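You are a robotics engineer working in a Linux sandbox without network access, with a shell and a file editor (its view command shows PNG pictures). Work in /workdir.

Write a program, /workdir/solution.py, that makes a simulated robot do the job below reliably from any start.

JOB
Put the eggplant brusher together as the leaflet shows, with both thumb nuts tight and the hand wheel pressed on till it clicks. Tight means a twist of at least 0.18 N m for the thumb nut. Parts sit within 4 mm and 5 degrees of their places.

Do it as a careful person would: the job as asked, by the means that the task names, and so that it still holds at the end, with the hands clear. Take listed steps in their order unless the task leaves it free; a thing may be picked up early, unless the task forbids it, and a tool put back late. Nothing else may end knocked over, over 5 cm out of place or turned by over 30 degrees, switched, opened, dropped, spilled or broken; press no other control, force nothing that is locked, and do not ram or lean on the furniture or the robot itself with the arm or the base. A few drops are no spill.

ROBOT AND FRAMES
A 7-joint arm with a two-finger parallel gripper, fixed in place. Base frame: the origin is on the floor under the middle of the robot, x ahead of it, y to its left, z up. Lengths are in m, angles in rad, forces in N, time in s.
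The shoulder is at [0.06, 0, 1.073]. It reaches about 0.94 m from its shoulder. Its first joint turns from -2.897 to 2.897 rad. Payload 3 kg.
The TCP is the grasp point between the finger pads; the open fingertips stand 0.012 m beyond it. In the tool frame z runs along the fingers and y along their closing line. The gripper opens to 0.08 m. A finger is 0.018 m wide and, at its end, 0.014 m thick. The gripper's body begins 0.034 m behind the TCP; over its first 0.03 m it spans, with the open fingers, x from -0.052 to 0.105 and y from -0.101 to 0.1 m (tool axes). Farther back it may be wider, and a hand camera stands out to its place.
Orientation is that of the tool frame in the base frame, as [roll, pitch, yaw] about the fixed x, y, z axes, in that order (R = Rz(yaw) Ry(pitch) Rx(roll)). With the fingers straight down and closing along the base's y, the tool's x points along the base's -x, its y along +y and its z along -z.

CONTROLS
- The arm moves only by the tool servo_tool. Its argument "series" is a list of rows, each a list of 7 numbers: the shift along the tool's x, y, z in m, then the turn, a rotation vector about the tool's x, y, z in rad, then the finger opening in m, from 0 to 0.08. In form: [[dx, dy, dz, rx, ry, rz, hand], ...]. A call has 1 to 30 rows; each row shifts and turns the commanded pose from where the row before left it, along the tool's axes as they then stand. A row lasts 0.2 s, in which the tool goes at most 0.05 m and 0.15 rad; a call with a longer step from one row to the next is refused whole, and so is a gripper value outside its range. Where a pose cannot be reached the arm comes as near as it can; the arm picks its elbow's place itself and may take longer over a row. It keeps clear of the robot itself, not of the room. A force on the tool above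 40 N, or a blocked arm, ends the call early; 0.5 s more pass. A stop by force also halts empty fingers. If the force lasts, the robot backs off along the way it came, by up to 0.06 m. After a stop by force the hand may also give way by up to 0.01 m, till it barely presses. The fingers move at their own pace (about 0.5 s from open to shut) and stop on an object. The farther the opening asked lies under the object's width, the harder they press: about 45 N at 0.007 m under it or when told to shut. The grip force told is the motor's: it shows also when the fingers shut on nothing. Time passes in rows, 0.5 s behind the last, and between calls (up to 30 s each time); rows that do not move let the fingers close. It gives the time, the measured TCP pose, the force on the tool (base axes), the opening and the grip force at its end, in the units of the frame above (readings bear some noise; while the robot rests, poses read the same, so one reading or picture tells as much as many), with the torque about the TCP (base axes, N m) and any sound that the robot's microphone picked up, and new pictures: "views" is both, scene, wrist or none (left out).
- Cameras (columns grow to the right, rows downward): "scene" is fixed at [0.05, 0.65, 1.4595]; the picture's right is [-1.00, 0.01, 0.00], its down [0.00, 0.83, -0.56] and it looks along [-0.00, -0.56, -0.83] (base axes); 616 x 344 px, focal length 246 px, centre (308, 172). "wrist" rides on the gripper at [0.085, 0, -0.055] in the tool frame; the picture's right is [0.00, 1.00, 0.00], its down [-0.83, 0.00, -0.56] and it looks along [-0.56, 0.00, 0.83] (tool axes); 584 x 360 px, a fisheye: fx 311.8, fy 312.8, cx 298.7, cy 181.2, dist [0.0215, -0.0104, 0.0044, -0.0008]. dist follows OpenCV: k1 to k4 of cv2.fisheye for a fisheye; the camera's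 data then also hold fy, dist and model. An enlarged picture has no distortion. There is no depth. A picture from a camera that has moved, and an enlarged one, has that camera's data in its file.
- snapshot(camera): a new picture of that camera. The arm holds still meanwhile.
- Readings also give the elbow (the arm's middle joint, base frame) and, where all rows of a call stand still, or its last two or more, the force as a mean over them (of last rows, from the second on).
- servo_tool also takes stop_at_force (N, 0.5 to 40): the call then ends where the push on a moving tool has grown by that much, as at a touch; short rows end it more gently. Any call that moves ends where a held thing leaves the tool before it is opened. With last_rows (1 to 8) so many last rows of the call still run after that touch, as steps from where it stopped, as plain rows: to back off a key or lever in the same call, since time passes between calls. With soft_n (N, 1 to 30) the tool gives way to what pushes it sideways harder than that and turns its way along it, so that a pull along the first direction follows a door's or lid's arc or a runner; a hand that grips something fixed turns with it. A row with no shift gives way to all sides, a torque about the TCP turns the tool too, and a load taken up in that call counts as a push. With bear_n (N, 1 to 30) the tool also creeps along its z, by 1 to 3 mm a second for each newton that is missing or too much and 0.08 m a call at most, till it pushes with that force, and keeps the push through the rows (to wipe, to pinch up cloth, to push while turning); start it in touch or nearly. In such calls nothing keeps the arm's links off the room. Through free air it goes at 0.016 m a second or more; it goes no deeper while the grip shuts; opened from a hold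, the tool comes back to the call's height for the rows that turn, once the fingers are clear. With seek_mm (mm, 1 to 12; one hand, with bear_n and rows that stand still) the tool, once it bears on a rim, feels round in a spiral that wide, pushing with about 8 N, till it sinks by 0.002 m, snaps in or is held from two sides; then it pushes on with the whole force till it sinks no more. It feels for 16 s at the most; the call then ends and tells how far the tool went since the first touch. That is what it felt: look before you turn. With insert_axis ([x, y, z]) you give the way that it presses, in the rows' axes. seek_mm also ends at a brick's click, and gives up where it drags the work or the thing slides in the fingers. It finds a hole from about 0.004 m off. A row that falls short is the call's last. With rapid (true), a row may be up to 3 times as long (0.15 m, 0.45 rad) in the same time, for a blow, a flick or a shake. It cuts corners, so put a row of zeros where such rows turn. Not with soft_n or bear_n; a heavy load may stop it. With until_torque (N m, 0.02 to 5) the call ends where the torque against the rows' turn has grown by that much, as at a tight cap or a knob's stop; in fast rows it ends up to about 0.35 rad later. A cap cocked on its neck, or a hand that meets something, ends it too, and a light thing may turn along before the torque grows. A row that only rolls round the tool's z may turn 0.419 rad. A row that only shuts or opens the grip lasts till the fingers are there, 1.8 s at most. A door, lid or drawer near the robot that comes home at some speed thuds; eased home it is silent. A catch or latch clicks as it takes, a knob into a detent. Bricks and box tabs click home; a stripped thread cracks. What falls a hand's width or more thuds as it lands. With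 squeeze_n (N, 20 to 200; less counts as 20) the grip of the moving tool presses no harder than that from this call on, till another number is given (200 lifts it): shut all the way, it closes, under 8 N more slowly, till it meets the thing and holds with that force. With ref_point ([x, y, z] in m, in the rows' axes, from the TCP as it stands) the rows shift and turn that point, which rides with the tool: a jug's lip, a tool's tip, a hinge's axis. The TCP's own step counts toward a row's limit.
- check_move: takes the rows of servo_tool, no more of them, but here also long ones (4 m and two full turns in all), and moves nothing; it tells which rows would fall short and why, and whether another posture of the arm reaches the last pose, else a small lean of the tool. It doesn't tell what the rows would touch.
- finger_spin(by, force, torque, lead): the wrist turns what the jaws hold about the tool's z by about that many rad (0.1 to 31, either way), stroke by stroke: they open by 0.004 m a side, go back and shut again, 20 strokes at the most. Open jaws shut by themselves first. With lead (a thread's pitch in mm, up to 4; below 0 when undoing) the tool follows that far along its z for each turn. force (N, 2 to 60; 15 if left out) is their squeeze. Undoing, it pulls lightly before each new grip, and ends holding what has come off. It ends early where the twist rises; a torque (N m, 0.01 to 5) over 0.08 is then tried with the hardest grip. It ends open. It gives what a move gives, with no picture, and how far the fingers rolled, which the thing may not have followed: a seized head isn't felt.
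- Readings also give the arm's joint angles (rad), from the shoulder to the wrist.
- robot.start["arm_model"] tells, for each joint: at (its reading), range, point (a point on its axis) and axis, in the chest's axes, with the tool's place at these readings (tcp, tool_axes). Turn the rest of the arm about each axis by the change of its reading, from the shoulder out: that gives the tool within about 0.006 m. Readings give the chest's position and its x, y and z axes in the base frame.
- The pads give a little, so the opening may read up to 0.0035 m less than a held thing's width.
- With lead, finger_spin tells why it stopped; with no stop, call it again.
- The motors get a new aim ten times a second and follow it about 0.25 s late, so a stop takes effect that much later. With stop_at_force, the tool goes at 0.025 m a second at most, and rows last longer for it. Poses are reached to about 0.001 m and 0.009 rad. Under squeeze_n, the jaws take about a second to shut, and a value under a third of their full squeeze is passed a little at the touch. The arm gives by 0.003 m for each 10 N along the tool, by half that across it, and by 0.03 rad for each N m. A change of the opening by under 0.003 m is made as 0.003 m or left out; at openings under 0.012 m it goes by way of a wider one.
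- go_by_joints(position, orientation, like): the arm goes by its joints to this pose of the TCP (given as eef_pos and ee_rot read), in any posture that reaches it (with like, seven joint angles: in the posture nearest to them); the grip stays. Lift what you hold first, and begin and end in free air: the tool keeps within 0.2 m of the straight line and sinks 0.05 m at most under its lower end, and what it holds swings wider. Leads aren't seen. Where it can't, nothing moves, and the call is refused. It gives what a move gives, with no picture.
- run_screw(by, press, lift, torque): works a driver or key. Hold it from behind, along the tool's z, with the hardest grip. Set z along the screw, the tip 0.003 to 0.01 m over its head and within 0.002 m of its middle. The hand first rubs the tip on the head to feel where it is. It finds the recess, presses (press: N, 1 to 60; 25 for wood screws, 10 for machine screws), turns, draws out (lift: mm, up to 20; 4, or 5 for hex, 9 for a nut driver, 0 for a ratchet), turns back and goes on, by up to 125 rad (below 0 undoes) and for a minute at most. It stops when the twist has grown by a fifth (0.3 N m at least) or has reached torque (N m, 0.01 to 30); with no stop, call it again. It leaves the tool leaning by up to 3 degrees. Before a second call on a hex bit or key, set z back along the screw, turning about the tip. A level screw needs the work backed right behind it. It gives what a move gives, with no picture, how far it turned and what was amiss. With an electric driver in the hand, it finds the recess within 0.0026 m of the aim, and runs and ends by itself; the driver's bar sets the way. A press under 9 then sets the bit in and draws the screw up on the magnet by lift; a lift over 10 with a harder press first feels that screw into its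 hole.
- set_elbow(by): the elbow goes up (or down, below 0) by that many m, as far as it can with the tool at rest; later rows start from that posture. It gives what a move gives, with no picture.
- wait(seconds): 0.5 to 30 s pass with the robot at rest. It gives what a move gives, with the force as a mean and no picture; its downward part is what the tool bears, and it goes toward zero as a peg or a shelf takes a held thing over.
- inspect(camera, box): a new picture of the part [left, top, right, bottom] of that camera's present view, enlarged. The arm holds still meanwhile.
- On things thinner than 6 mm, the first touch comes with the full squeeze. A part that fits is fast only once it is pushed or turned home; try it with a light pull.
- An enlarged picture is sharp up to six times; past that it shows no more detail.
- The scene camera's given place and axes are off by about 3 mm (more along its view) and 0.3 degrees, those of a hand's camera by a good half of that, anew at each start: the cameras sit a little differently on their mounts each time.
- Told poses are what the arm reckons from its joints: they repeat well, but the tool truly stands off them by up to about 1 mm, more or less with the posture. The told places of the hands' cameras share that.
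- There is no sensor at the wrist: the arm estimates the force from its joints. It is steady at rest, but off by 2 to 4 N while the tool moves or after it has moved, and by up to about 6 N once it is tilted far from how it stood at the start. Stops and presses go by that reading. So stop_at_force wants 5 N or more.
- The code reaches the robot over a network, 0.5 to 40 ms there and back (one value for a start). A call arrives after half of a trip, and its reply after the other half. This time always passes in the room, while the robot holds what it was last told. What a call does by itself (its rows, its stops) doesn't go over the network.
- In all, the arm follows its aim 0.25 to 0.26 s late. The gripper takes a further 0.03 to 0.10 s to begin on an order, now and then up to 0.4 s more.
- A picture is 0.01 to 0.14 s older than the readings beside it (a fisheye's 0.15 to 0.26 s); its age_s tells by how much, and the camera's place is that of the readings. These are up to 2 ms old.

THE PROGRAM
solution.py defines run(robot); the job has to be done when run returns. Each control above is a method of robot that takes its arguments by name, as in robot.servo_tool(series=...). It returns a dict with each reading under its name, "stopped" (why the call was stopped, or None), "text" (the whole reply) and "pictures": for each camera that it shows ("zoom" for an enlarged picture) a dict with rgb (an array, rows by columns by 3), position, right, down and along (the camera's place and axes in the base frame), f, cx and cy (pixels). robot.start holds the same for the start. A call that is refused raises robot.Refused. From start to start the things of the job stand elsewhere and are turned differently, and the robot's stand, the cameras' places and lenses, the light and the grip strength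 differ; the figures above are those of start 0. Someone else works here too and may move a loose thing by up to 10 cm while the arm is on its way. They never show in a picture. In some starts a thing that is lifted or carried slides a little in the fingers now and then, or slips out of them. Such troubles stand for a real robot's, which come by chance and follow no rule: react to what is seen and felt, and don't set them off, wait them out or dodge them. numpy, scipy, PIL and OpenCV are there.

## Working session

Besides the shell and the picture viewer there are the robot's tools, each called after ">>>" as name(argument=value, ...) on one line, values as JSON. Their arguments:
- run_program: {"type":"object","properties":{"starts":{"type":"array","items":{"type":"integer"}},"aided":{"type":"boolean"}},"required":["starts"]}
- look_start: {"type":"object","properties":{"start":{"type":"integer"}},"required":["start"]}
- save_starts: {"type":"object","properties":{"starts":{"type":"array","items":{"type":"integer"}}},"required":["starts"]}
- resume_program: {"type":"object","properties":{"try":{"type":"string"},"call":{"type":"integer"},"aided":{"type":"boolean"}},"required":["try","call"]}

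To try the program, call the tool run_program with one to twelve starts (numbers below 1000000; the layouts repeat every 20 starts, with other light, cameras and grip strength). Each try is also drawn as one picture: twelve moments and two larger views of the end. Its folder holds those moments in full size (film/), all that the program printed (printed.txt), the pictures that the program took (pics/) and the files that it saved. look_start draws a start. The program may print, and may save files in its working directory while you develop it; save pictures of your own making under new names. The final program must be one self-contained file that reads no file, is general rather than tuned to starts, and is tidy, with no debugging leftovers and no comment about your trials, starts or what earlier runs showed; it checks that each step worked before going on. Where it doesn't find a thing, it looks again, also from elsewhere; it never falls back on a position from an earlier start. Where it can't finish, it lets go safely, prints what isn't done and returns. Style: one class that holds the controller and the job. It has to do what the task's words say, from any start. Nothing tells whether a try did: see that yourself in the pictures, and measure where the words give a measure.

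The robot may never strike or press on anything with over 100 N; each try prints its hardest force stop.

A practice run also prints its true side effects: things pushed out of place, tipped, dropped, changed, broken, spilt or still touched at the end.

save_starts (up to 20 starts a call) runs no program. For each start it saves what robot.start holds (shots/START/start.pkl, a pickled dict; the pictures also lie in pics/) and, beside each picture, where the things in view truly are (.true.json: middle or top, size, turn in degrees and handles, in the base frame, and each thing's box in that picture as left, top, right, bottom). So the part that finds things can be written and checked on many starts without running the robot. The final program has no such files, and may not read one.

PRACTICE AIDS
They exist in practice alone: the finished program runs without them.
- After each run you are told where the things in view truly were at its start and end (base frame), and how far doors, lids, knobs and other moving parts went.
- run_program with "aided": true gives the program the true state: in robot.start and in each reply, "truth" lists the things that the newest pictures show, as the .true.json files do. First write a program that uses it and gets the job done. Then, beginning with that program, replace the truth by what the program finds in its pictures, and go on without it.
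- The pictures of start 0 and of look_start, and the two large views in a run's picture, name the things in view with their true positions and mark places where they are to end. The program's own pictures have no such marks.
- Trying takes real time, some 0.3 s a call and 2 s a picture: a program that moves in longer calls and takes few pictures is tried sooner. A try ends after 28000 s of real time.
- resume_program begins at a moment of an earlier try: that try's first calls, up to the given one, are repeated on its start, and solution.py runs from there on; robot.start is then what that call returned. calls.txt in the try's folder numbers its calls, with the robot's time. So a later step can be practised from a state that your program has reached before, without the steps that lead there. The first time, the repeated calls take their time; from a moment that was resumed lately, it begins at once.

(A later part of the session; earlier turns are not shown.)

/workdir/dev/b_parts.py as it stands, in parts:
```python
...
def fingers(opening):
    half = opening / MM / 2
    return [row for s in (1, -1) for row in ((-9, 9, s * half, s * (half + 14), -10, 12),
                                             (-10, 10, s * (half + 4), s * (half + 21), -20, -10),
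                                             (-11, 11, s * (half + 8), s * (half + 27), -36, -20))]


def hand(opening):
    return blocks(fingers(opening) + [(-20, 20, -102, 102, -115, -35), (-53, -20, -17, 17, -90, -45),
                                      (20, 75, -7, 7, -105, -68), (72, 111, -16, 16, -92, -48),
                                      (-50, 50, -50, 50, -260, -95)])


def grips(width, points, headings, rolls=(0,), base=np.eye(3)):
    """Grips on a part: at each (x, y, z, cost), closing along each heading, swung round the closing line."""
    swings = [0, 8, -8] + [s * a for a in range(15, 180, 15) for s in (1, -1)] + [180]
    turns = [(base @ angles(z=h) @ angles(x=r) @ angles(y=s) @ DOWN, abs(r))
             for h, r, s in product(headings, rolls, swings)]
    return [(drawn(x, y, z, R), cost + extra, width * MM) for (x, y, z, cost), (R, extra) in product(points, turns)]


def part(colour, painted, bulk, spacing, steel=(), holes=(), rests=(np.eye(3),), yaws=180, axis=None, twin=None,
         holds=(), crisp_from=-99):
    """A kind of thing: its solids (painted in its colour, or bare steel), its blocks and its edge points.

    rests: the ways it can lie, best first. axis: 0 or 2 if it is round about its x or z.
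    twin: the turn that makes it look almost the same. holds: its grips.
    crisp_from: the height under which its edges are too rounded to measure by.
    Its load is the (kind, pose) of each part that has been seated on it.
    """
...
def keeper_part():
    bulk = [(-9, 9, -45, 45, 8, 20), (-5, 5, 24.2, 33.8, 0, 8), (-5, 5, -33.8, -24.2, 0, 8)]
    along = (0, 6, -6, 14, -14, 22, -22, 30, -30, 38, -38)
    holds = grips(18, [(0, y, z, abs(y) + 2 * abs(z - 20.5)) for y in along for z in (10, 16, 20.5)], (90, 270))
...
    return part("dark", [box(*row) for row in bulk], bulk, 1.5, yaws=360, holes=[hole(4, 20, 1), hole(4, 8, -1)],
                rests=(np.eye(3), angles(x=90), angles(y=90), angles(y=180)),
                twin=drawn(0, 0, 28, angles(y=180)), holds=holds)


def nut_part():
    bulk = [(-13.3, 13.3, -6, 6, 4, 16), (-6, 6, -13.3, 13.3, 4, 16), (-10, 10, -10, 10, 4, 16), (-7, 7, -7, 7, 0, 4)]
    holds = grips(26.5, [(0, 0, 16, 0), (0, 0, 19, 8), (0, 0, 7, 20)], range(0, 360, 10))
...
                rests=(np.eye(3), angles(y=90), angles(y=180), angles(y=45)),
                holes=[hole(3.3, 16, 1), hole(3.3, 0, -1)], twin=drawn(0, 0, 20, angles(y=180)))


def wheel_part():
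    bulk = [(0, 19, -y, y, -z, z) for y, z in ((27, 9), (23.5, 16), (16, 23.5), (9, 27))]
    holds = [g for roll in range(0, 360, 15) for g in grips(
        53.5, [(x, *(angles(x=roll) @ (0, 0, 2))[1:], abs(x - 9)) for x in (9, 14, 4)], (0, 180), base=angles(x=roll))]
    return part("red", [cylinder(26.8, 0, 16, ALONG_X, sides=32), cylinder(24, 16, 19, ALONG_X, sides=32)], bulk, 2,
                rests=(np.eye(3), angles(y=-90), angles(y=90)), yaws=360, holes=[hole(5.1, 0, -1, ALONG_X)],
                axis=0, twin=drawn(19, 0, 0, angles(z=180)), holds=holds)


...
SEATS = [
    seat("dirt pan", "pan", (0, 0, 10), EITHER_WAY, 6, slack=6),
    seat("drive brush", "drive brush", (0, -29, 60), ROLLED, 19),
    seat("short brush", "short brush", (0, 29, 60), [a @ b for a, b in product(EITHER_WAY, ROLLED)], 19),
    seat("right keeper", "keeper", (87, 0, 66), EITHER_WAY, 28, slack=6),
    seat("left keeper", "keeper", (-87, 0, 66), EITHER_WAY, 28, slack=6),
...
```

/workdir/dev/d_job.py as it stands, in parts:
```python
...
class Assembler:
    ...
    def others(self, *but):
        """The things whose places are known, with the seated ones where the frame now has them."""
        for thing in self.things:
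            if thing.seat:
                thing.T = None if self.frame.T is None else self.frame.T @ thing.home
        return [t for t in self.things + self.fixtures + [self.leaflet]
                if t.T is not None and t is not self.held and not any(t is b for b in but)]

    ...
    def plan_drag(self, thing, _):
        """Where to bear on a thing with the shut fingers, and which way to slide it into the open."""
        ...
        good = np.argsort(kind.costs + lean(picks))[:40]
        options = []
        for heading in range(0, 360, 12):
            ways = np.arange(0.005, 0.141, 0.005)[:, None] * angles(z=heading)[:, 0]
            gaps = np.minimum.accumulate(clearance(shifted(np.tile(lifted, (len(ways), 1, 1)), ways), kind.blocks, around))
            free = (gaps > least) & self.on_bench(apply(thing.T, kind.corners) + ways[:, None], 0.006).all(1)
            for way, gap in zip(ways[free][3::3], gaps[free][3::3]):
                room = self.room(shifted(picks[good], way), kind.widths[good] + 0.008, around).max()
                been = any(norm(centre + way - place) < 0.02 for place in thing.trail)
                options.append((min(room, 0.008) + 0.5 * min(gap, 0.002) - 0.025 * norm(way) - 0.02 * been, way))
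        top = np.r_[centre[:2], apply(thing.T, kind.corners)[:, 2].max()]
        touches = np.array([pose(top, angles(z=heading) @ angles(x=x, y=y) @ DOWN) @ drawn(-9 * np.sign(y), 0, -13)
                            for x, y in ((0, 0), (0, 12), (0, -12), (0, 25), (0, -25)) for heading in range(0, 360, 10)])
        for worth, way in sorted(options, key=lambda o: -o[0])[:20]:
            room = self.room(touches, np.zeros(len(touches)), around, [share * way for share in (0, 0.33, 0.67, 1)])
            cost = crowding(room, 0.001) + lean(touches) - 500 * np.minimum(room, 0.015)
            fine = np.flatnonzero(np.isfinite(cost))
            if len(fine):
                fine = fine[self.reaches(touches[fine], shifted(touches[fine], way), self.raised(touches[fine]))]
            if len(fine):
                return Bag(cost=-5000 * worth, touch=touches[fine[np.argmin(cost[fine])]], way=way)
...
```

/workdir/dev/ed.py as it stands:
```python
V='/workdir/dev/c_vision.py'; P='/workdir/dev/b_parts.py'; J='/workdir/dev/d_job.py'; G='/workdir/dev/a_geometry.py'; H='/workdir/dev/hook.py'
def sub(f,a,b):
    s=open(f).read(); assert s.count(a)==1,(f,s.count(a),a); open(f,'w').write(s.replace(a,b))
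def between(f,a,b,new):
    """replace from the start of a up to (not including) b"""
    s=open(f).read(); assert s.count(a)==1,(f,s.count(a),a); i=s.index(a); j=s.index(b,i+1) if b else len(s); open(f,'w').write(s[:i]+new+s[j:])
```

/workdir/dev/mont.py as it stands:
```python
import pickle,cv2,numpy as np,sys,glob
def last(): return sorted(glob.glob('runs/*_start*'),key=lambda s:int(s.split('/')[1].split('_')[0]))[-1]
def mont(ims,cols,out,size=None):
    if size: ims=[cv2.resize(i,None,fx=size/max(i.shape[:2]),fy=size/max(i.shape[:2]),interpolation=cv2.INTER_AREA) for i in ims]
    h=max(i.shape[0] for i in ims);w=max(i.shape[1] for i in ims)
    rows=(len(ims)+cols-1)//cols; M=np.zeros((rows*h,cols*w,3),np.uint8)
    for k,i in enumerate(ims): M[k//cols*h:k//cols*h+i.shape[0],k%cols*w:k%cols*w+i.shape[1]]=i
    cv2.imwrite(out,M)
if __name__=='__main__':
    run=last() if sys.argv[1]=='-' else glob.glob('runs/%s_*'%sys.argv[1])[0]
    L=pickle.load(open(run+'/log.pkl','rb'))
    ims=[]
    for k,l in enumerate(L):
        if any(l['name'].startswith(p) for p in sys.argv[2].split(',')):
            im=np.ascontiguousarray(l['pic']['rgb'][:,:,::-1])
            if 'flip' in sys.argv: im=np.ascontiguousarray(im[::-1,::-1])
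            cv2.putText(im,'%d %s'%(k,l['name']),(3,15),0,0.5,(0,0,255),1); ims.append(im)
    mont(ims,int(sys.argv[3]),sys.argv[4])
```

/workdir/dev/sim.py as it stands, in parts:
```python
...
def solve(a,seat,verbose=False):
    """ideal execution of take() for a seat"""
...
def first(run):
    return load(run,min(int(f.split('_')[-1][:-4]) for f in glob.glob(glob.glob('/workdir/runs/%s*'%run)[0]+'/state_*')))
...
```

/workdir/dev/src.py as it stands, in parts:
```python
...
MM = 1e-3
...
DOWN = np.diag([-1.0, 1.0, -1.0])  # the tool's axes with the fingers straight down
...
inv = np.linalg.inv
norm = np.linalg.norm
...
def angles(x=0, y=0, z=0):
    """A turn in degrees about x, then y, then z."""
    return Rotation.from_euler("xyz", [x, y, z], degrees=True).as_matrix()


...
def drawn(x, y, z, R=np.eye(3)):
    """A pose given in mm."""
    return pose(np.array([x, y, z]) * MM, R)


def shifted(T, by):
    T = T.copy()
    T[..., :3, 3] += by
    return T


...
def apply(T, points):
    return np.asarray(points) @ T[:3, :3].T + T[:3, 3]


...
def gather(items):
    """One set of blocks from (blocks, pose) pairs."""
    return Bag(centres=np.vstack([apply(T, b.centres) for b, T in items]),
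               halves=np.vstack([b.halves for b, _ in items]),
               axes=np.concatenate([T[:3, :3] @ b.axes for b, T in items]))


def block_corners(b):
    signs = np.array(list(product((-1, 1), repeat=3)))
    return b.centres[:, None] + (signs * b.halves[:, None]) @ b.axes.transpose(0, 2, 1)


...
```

```bash
cd /workdir && python3 - <<'E'
exec(open('/workdir/dev/ed.py').read())
between(P,"def grips(","def part(",'''def grips(width, points, headings, base=np.eye(3), back=0):
    """Grips on a part: at each (x, y, z, cost), closing along each heading, swung round the closing line.

    back: how far the TCP stays short of the point, along the fingers.
    """
    swings = [0, 8, -8] + [s * a for a in range(15, 180, 15) for s in (1, -1)] + [180]
    turns = [base @ angles(z=heading) @ angles(y=swing) @ DOWN for heading, swing in product(headings, swings)]
    return [(drawn(x, y, z, R) @ drawn(0, 0, -back), cost, width * MM) for (x, y, z, cost), R in product(points, turns)]


''')
sub(P,'''    holds += grips(12,''','''    holds += grips(18, [(0, y, 4, 20 + abs(y)) for y in along[:7]], (90, 270))
    holds += grips(12,''')
sub(P,'''    holds = grips(26.5, [(0, 0, 16, 0), (0, 0, 19, 8), (0, 0, 7, 20)], range(0, 360, 10))
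''','''    holds = [g for z, back, cost in ((10, 6, 0), (10, 9, 8), (5, 9, 20))
             for g in grips(26.5, [(0, 0, z, cost)], range(0, 360, 10), back=back)]
''')
between(P,'''    holds = [g for roll in range(0, 360, 15) for g in grips(''','''    return part("red"''','''    holds = [g for roll, (x, back, cost) in product(range(0, 360, 15), ((9, 2, 0), (13, 2, 5), (5, 2, 5), (13, 6, 15), (5, 6, 15)))
             for g in grips(53.5, [(x, 0, 0, cost)], (0, 180), angles(x=roll), back)]
''')
sub(J,'''                been = any(norm(centre + way - place) < 0.02 for place in thing.trail)
                options.append((min(room, 0.008) + 0.5 * min(gap, 0.002) - 0.025 * norm(way) - 0.02 * been, way))
''','''                been = any(norm(centre + way - place) < 0.02 for place in thing.trail)
                far = max(norm((centre + way - self.shoulder)[:2]) - 0.7, 0)
                worth = min(room, 0.008) + 0.5 * min(gap, 0.002) - 0.025 * norm(way) - 0.02 * been - 0.1 * far
                options.append((worth, way))
''')
E
cat >> dev/off.py <<'E'
def top(a,extra=(),size=400):
    im=np.full((size,size,3),255,np.uint8); C=inv(a.frame.T); s=size/0.7
    px=lambda p:np.int32((apply(C,p)[:,:2]*(1,-1)+(0,-.05))*s+size/2)
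    cv2.polylines(im,[px(np.c_[a.outline,np.full(len(a.outline),a.bench)])],True,(255,0,0))
    for b,T,col in [(t.kind.blocks,t.T,(0,0,0)) for t in a.others()]+list(extra):
        for c in block_corners(gather([(b,T)])): cv2.polylines(im,[cv2.convexHull(px(c))],True,col)
    return im
E
cat > dev/t1.py <<'E'
exec(open('/workdir/dev/sim.py').read().split("if __name__")[0])
a=first('025_start224'); ims=[top(a,size=600)]
for s in SEATS[:4]: solve(a,s)
t=[t for t in a.things if t.name=='keeper' and not t.seat][0]; p=a.plan_drag(t,None)
ims.append(top(a,[(t.kind.blocks,shifted(t.T,p.way),(0,0,255)),(hand(0),p.touch,(0,160,0))],600)); mont(ims,2,'v/a.png',600)
E
python3 dev/t1.py
```

```text
(no output)
```

View /workdir/v/a.png

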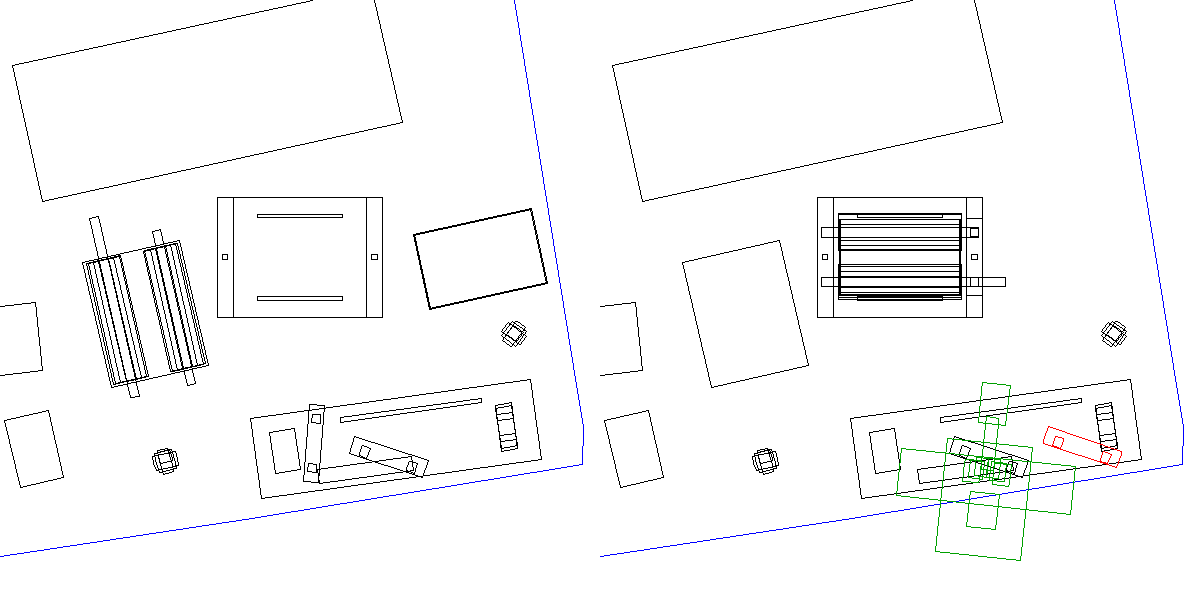

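```bash
cd /workdir && wc -l dev/*.py && cat mk.sh rs.sh dev/ed.py dev/lg.sh && cat dev/a_geometry.py
```

```text
   160 dev/a_geometry.py
   179 dev/b_parts.py
    87 dev/base.py
   390 dev/c_vision.py
   964 dev/d_job.py
    23 dev/e1.py
    21 dev/e2.py
     6 dev/ed.py
    80 dev/feas.py
    28 dev/geo.py
   121 dev/hook.py
    13 dev/lay.py
    14 dev/m1.py
    10 dev/m2.py
    13 dev/m3.py
    26 dev/m4.py
    22 dev/m5.py
    12 dev/m6.py
    33 dev/m7.py
    18 dev/mont.py
    30 dev/off.py
    13 dev/plot.py
    21 dev/sheet.py
    12 dev/show.py
    20 dev/sim.py
    19 dev/sim2.py
  1687 dev/src.py
     5 dev/t1.py
    14 dev/t2.py
    18 dev/t3.py
    14 dev/t4.py
    12 dev/t5.py
     8 dev/t6.py
   115 dev/vis.py
    22 dev/x_collect.py
    16 dev/x_drag.py
    13 dev/x_slow.py
    12 dev/x_spin.py
  4271 total
#!/bin/sh
cd /workdir; cat dev/a_geometry.py dev/b_parts.py dev/c_vision.py dev/d_job.py > dev/src.py
if [ "$1" = final ]; then cp dev/src.py solution.py; else cat dev/src.py dev/hook.py $1 > solution.py; fi
python3 -m py_compile solution.py
#!/bin/sh
# rs.sh run call [extra]
cd /workdir; ./mk.sh $3; echo "
RESUME='$(ls -d /workdir/runs/$1* | head -1)/state_$2.pkl'" >> solution.py
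V='/workdir/dev/c_vision.py'; P='/workdir/dev/b_parts.py'; J='/workdir/dev/d_job.py'; G='/workdir/dev/a_geometry.py'; H='/workdir/dev/hook.py'
def sub(f,a,b):
    s=open(f).read(); assert s.count(a)==1,(f,s.count(a),a); open(f,'w').write(s.replace(a,b))
def between(f,a,b,new):
    """replace from the start of a up to (not including) b"""
    s=open(f).read(); assert s.count(a)==1,(f,s.count(a),a); i=s.index(a); j=s.index(b,i+1) if b else len(s); open(f,'w').write(s[:i]+new+s[j:])
#!/bin/sh
# lg.sh run [extra grep -v pattern] [width]
for d in /workdir/runs/$1*; do echo "== $d"; grep -v "^  still_there #[0-9-]* [0-9]\|^  sight_frame #[0-9-]* [0-9]\|^find_frame\|^pick #[0-9-]* [0-9]\|^recover\|s firm gap\|s REF gap.*q0.[5-9]\|^  P: \|^ *File \|^ *[~^]${2:+\\|$2}" $d/log.txt | sed 's/ [0-9.]*s / /; s/  */ /g' | cut -c1-${3:-200}; done
"""Assembles the eggplant brusher: pan, brushes, keepers, thumb nuts, hand wheel, splash guard.

Every thing is found by its colour and outline in the hand camera's pictures and then measured by
fitting its edges. Grips are chosen against a block model of the hand and of what stands around.
Drawings of the parts are in mm and degrees; all else is in m and rad.
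"""
from itertools import product
from types import SimpleNamespace as Bag

import cv2
import numpy as np
from scipy.spatial.transform import Rotation

MM = 1e-3
UP = np.array([0.0, 0.0, 1.0])
DOWN = np.diag([-1.0, 1.0, -1.0])  # the tool's axes with the fingers straight down
MOST_LEAN = 62  # degrees by which the fingers may be off plumb
inv = np.linalg.inv
norm = np.linalg.norm


# ---------------------------------------------------------------- geometry

def turn(vector):
    return Rotation.from_rotvec(vector).as_matrix()


def turn_vector(R):
    return Rotation.from_matrix(R).as_rotvec()


def angles(x=0, y=0, z=0):
    """A turn in degrees about x, then y, then z."""
    return Rotation.from_euler("xyz", [x, y, z], degrees=True).as_matrix()


def pose(point=(0, 0, 0), R=np.eye(3)):
    T = np.eye(4)
    T[:3, :3], T[:3, 3] = R, point
    return T


def drawn(x, y, z, R=np.eye(3)):
    """A pose given in mm."""
    return pose(np.array([x, y, z]) * MM, R)


def shifted(T, by):
    T = T.copy()
    T[..., :3, 3] += by
    return T


def blend(A, B, share):
    """The pose at a share of the straight way from one pose to another."""
    swing = turn_vector(A[:3, :3].T @ B[:3, :3]) * np.clip(share, 0, 1)
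    return pose(A[:3, 3] + share * (B[:3, 3] - A[:3, 3]), A[:3, :3] @ turn(swing))


def apply(T, points):
    return np.asarray(points) @ T[:3, :3].T + T[:3, 3]


def unit(v):
    return v / np.maximum(norm(v, axis=-1, keepdims=True), 1e-12)


def lean(T):
    """By how many degrees the fingers of a tool pose are off plumb."""
    return np.degrees(np.arccos(np.clip(-T[..., 2, 2], -1, 1)))


def prism(outline, z0, z1, R=np.eye(3)):
    """A convex solid; each edge holds its two ends and the normals of its two faces."""
    n = len(outline)
    low, high = (np.c_[np.array(outline, float), np.full(n, z)] * MM @ R.T for z in (z0, z1))
    following = np.roll(np.arange(n), -1)
    up = np.tile(R[:, 2], (n, 1))
    side = unit(np.cross(low[following] - low, up))
    normals = np.vstack([side, -up[:1], up[:1]])
    edges = np.concatenate([np.stack([low, low[following], side, -up], 1),
                            np.stack([high, high[following], side, up], 1),
                            np.stack([low[following], high[following], side, side[following]], 1)])
    return Bag(corners=np.vstack([low, high]), normals=normals, edges=edges,
               offsets=(normals * np.vstack([low, low[:1], high[:1]])).sum(1))


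def box(x0, x1, y0, y1, z0, z1):
    (x0, x1), (y0, y1) = sorted((x0, x1)), sorted((y0, y1))
    return prism([(x0, y0), (x1, y0), (x1, y1), (x0, y1)], z0, z1)


def cylinder(radius, z0, z1, R=np.eye(3), centre=(0, 0), sides=24):
    a = np.arange(sides) * 2 * np.pi / sides
    return prism(np.c_[np.cos(a), np.sin(a)] * radius + centre, z0, z1, R)


def hole(radius, z, facing, R=np.eye(3)):
    """The edges of a hole's rim in a face that looks along +z or -z."""
    edges = cylinder(radius, z - 1, z, R, sides=16).edges[16:32]
    edges[:, 2], edges[:, 3] = 0, R[:, 2] * facing
    return edges


def blocks(rows):
    """Boxes for collision and sight tests, from rows of x, y and z ranges."""
    spans = np.array(rows, float).reshape(-1, 3, 2) * MM
    return Bag(centres=spans.mean(2), halves=np.abs(spans[..., 1] - spans[..., 0]) / 2,
               axes=np.tile(np.eye(3), (len(spans), 1, 1)))


def gather(items):
    """One set of blocks from (blocks, pose) pairs."""
    return Bag(centres=np.vstack([apply(T, b.centres) for b, T in items]),
               halves=np.vstack([b.halves for b, _ in items]),
               axes=np.concatenate([T[:3, :3] @ b.axes for b, T in items]))


def block_corners(b):
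    signs = np.array(list(product((-1, 1), repeat=3)))
    return b.centres[:, None] + (signs * b.halves[:, None]) @ b.axes.transpose(0, 2, 1)


def clearance(poses, body, around):
    """For each pose of a body its distance from the blocks around, up to 0.03; below 0 it overlaps."""
    R = np.einsum("nji,mjk->nmki", poses[:, :3, :3], around.axes)
    offset = np.einsum("nji,nmj->nmi", poses[:, :3, :3], around.centres - poses[:, None, :3, 3])
    between = offset[:, :, None] - body.centres
    spread = np.abs(R)
    gaps = np.maximum(
        (np.abs(between) - body.halves - np.einsum("nmki,mk->nmi", spread, around.halves)[:, :, None]).max(3),
        (np.abs(between @ R.swapaxes(2, 3)) - body.halves @ spread.swapaxes(2, 3) - around.halves[:, None]).max(3))
    n, m, k = np.nonzero(gaps < 0.01)
    edgewise = unit(np.cross(np.eye(3)[None, :, None], R[n, m][:, None]).reshape(-1, 9, 3))
    more = (np.abs(edgewise @ between[n, m, k][..., None]) - np.abs(edgewise) @ body.halves[k][..., None]
            - np.abs(edgewise @ R[n, m].swapaxes(1, 2)) @ around.halves[m][..., None])[..., 0]
    gaps[n, m, k] = np.maximum(gaps[n, m, k], np.where(norm(edgewise, axis=2) > 0.5, more, -1).max(1))
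    return np.minimum(gaps.min((1, 2)), 0.03)


def behind_blocks(around, points, eye):
    """Which points the blocks hide from the eye."""
    start = np.einsum("nmi,mij->nmj", points[:, None] - around.centres, around.axes)
    way = np.einsum("ni,mij->nmj", eye - points, around.axes)
    way[np.abs(way) < 1e-9] = 1e-9
    slack = np.sign(way) * np.maximum(around.halves - 0.3 * MM, 0.1 * MM)
    enter, leave = ((-slack - start) / way).max(2), ((slack - start) / way).min(2)
    return (np.minimum(leave, 0.95) > np.maximum(enter, 0.005)).any(1)


def behind_solids(solids, points, eye):
    """Which points the convex solids hide from the eye."""
    hidden = np.zeros(len(points), bool)
    for solid in solids:
        way = (eye - points) @ solid.normals.T
        way[np.abs(way) < 1e-9] = 1e-9
        t = (solid.offsets - 0.15 * MM - points @ solid.normals.T) / way
        hidden |= np.where(way > 0, t, 1).min(1) > np.maximum(np.where(way < 0, t, 0).max(1), 0)
    return hidden
```

```bash
cd /workdir && cat dev/b_parts.py
```

```text
# ---------------------------------------------------------------- the hand and the parts

def fingers(opening):
    half = opening / MM / 2
    return [row for s in (1, -1) for row in ((-9, 9, s * half, s * (half + 14), -10, 12),
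                                             (-10, 10, s * (half + 4), s * (half + 21), -20, -10),
                                             (-11, 11, s * (half + 8), s * (half + 27), -36, -20))]


def hand(opening):
    return blocks(fingers(opening) + [(-20, 20, -102, 102, -115, -35), (-53, -20, -17, 17, -90, -45),
                                      (20, 75, -7, 7, -105, -68), (72, 111, -16, 16, -92, -48),
                                      (-50, 50, -50, 50, -260, -95)])


def grips(width, points, headings, base=np.eye(3), back=0):
    """Grips on a part: at each (x, y, z, cost), closing along each heading, swung round the closing line.

    back: how far the TCP stays short of the point, along the fingers.
    """
    swings = [0, 8, -8] + [s * a for a in range(15, 180, 15) for s in (1, -1)] + [180]
    turns = [base @ angles(z=heading) @ angles(y=swing) @ DOWN for heading, swing in product(headings, swings)]
    return [(drawn(x, y, z, R) @ drawn(0, 0, -back), cost, width * MM) for (x, y, z, cost), R in product(points, turns)]


def part(colour, painted, bulk, spacing, steel=(), holes=(), rests=(np.eye(3),), yaws=180, axis=None, twin=None,
         holds=(), crisp_from=-99):
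    """A kind of thing: its solids (painted in its colour, or bare steel), its blocks and its edge points.

    rests: the ways it can lie, best first. axis: 0 or 2 if it is round about its x or z.
    twin: the turn that makes it look almost the same. holds: its grips.
    crisp_from: the height under which its edges are too rounded to measure by.
    Its load is the (kind, pose) of each part that has been seated on it.
    """
    solids = list(painted) + list(steel)
    samples, bare = [], []
    for owner, edges in [(s, s.edges) for s in solids] + [(None, h) for h in holes]:
        for a, b, first, second in edges:
            n = max(1, int(norm(b - a) / (spacing * MM)))
            points = a + (np.arange(n)[:, None] + 0.5) / n * (b - a)
            points = points[points[:, 2] > crisp_from * MM]
            for other in solids:
                if owner is not None and other is not owner:
                    points = points[(other.offsets - points @ other.normals.T).min(1) < -0.4 * MM]
            samples += [(p, unit(b - a), first, second) for p in points]
            bare += [any(owner is s for s in steel)] * len(points)
    points, tangents, first, second = np.array(samples).transpose(1, 0, 2)
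    corners = np.vstack([s.corners for s in solids])
    low, high = corners.min(0), corners.max(0)
    return Bag(colour=colour, solids=solids, painted=painted, blocks=blocks(bulk), corners=corners,
               middle=(low + high) / 2, size=(high - low).max(), height=(high - low)[2],
               rests=rests, yaws=yaws, axis=axis, twin=twin, points=points, tangents=tangents, bare=np.array(bare),
               first=first, second=second, sharp=(first * second).sum(1) < 0.7,
               grips=np.array([g[0] for g in holds]), costs=np.array([g[1] for g in holds], float),
               widths=np.array([g[2] for g in holds]), load=[])


def frame_part():
    solids, bulk = [box(-96, 96, -70, 70, 0, 10)], [(-96, 96, -70, 70, 0, 10)]
    for s in (1, -1):
        solids += [box(s * 78, s * 96, -70, 55.5, 10, 55), box(s * 78, s * 96, 55.5, 70, 10, 30),
                   box(s * 84, s * 96, 55.5, 64.5, 30, 74), box(s * 78, s * 96, 64.5, 70, 30, 74)]
        solids += [box(s * 78, s * 96, a, b, 55, 74) for a, b in ((-70, -35.7), (-22.3, 22.3), (35.7, 55.5))]
        solids += [box(s * 93, s * 96, y - 6.7, y + 6.7, 55, 74) for y in (-29, 29) if (s, y) != (1, -29)]
        bulk += [(s * 78, s * 96, -70, 70, 0, 74), (s * 84, s * 90, -3, 3, 74, 102), (-50, 50, s * 46, s * 50, 10, 14)]
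    studs = [cylinder(3, 74, 102, centre=(x, 0), sides=12) for x in (87, -87)]
    holds = grips(18, [(x, y, 70, 0) for x in (87, -87) for y in (-59, 0, 61)], (90, 270))
    return part("green", solids, bulk, 3, steel=studs, twin=pose(R=angles(z=180)), crisp_from=1, holds=holds)


def pan_part():
    outline = [(70, -41), (70, 41), (66.5, 44.5), (-66.5, 44.5), (-70, 41), (-70, -41), (-66.5, -44.5), (66.5, -44.5)]
    bulk = [(-70.5, 70.5, -44.5, 44.5, 0, 1)]
    holds = []
    for s in (1, -1):
        bulk += [(-70.5, 70.5, s * 43.5, s * 44.5, 0, 22), (s * 69.5, s * 70.5, -44.5, 44.5, 0, 22)]
        holds += grips(3, [(x, s * 44, z, abs(x) / 2 + 3 * (z - 17)) for x in (0, 15, -15, 30, -30, 45, -45)
                           for z in (17, 20)], (0, 180))
        holds += grips(3, [(s * 70, y, 19, 25 + abs(y) / 2) for y in (0, 20, -20)], (90, 270))
    return part("white", [prism(outline, 0, 22)], bulk, 2, holds=holds, crisp_from=21.5)


def brush_part(colour, end):
    driven = end > 107
    steel = [cylinder(5, -92, end, ALONG_X, sides=16)] + [cylinder(8, 97.5, 107.5, ALONG_X, sides=16)] * driven
    bulk = [(-72, 72, -y, y, -z, z) for y, z in ((20.7, 6), (18.5, 12), (12, 18.5), (6, 20.7))]
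    points = [(x, 0, z, abs(x) / 2 + z - 3) for x in (0, 15, -15, 30, -30, 45, -45) for z in (3, 6)]
    holds = [g for roll in (0, 10, -10, 20, -20, 30, -30) for g in grips(
        41, [(*angles(x=roll) @ p[:3], p[3]) for p in points], (0, 180), base=angles(x=roll))]
    return part(colour, [cylinder(20.7, -72, 72, ALONG_X)], bulk + [(-92, end, -5, 5, -5, 5)], 3, steel=steel,
                axis=0, twin=pose(R=angles(z=180)) if driven else None, holds=holds)


def keeper_part():
    bulk = [(-9, 9, -45, 45, 8, 20), (-5, 5, 24.2, 33.8, 0, 8), (-5, 5, -33.8, -24.2, 0, 8)]
    along = (0, 6, -6, 14, -14, 22, -22, 30, -30, 38, -38)
    holds = grips(18, [(0, y, z, abs(y) + 2 * abs(z - 20.5)) for y in along for z in (10, 16, 20.5)], (90, 270))
    holds += grips(18, [(0, y, 4, 20 + abs(y)) for y in along[:7]], (90, 270))
    holds += grips(12, [(x, y, 14, 20) for x in (8, -8) for y in (0, 10, -10)], (0, 180), base=angles(x=90))
    return part("dark", [box(*row) for row in bulk], bulk, 1.5, yaws=360, holes=[hole(4, 20, 1), hole(4, 8, -1)],
                rests=(np.eye(3), angles(x=90), angles(y=90), angles(y=180)),
                twin=drawn(0, 0, 28, angles(y=180)), holds=holds)


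def nut_part():
    bulk = [(-13.3, 13.3, -6, 6, 4, 16), (-6, 6, -13.3, 13.3, 4, 16), (-10, 10, -10, 10, 4, 16), (-7, 7, -7, 7, 0, 4)]
    holds = [g for z, back, cost in ((10, 6, 0), (10, 9, 8), (5, 9, 20))
             for g in grips(26.5, [(0, 0, z, cost)], range(0, 360, 10), back=back)]
    return part("brass", [cylinder(13.2, 4, 16), cylinder(8, 0, 4)], bulk, 1.5, yaws=360, axis=2, holds=holds,
                rests=(np.eye(3), angles(y=90), angles(y=180), angles(y=45)),
                holes=[hole(3.3, 16, 1), hole(3.3, 0, -1)], twin=drawn(0, 0, 20, angles(y=180)))


def wheel_part():
    bulk = [(0, 19, -y, y, -z, z) for y, z in ((27, 9), (23.5, 16), (16, 23.5), (9, 27))]
    holds = [g for roll, (x, back, cost) in product(range(0, 360, 15), ((9, 2, 0), (13, 2, 5), (5, 2, 5), (13, 6, 15), (5, 6, 15)))
             for g in grips(53.5, [(x, 0, 0, cost)], (0, 180), angles(x=roll), back)]
    return part("red", [cylinder(26.8, 0, 16, ALONG_X, sides=32), cylinder(24, 16, 19, ALONG_X, sides=32)], bulk, 2,
                rests=(np.eye(3), angles(y=-90), angles(y=90)), yaws=360, holes=[hole(5.1, 0, -1, ALONG_X)],
                axis=0, twin=drawn(19, 0, 0, angles(z=180)), holds=holds)


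def guard_part():
    bulk = [(-83, 83, -2.5, 2.5, 0, 85)]
    points = [(x, 0, z, abs(x) / 2 + z - 72) for x in (0, 20, -20, 40, -40, 60, -60, 72, -72) for z in (72, 79)]
    section = [(1.2, 0), (2.5, 1.3), (2.5, 83.7), (1.2, 85), (-1.2, 85), (-2.5, 83.7), (-2.5, 1.3), (-1.2, 0)]
    return part("orange", [prism(section, -82.7, 82.7, ALONG_X)], bulk, 3, rests=(np.eye(3), angles(x=90)),
                holds=grips(5, points, (0, 180)))


def plain_part(colour, bulk):
    return part(colour, [box(*bulk[0])], bulk, 5)


ALONG_X = np.array([[0.0, 0, 1], [1, 0, 0], [0, 1, 0]])
PARTS = {
    "frame": frame_part(),
    "guard": guard_part(),
    "wheel": wheel_part(),
    "drive brush": brush_part("yellow", 122.5),
    "short brush": brush_part("white", 92),
    "pan": pan_part(),
    "keeper": keeper_part(),
    "nut": nut_part(),
    "board": plain_part("wood", [(-165, 165, -47, 47, 0, 8), (-15, 95, 23, 39, 0, 24), (115, 145, -28, 20, 0, 18)]),
    "packet": plain_part("print", [(-26, 26, -40, 40, 0, 18)]),
}
LEAFLET = plain_part("any", [(-215, 215, 0, 6, 0, 315)])
ROLLER_REST = plain_part("wood", [(-75, 75, -58, 58, 0, 13)])


def seat(name, kind, point, turns, depth, way=(0, 0, -1), slant=MOST_LEAN, slack=4):
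    """A place on the frame: the poses that a part may take there, and the way and depth by which it goes in.

    slant: how far the fingers may be off plumb there. slack: how far short the hand may bring it.
    """
    return Bag(name=name, kind=PARTS[kind], poses=np.array([drawn(*point, R) for R in turns]),
               depth=depth * MM, way=np.array(way, float), entry=np.array(way) * -(depth + 8) * MM,
               slant=slant, slack=slack * MM)


EITHER_WAY = [angles(z=0), angles(z=180)]
ROLLED = [angles(x=a) for a in range(-40, 41, 10)]
ANY_HEADING = [angles(z=a) for a in range(0, 360, 30)]
SEATS = [
    seat("dirt pan", "pan", (0, 0, 10), EITHER_WAY, 6, slack=6),
    seat("drive brush", "drive brush", (0, -29, 60), ROLLED, 19),
    seat("short brush", "short brush", (0, 29, 60), [a @ b for a, b in product(EITHER_WAY, ROLLED)], 19),
    seat("right keeper", "keeper", (87, 0, 66), EITHER_WAY, 28, slack=6),
    seat("left keeper", "keeper", (-87, 0, 66), EITHER_WAY, 28, slack=6),
    seat("right thumb nut", "nut", (87, 0, 86), ANY_HEADING, 16, slant=4, slack=11),
    seat("left thumb nut", "nut", (-87, 0, 86), ANY_HEADING, 16, slant=4, slack=11),
    seat("hand wheel", "wheel", (107.5, -29, 60), [angles(x=a) for a in range(0, 360, 15)], 15, (-1, 0, 0), slack=10),
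    seat("splash guard", "guard", (0, 60, 30), EITHER_WAY, 44, slack=6),
]
KIT = ["frame", "guard", "board", "wheel", "drive brush", "short brush", "pan", "keeper", "keeper", "nut", "nut",
       "packet", "packet"]
```

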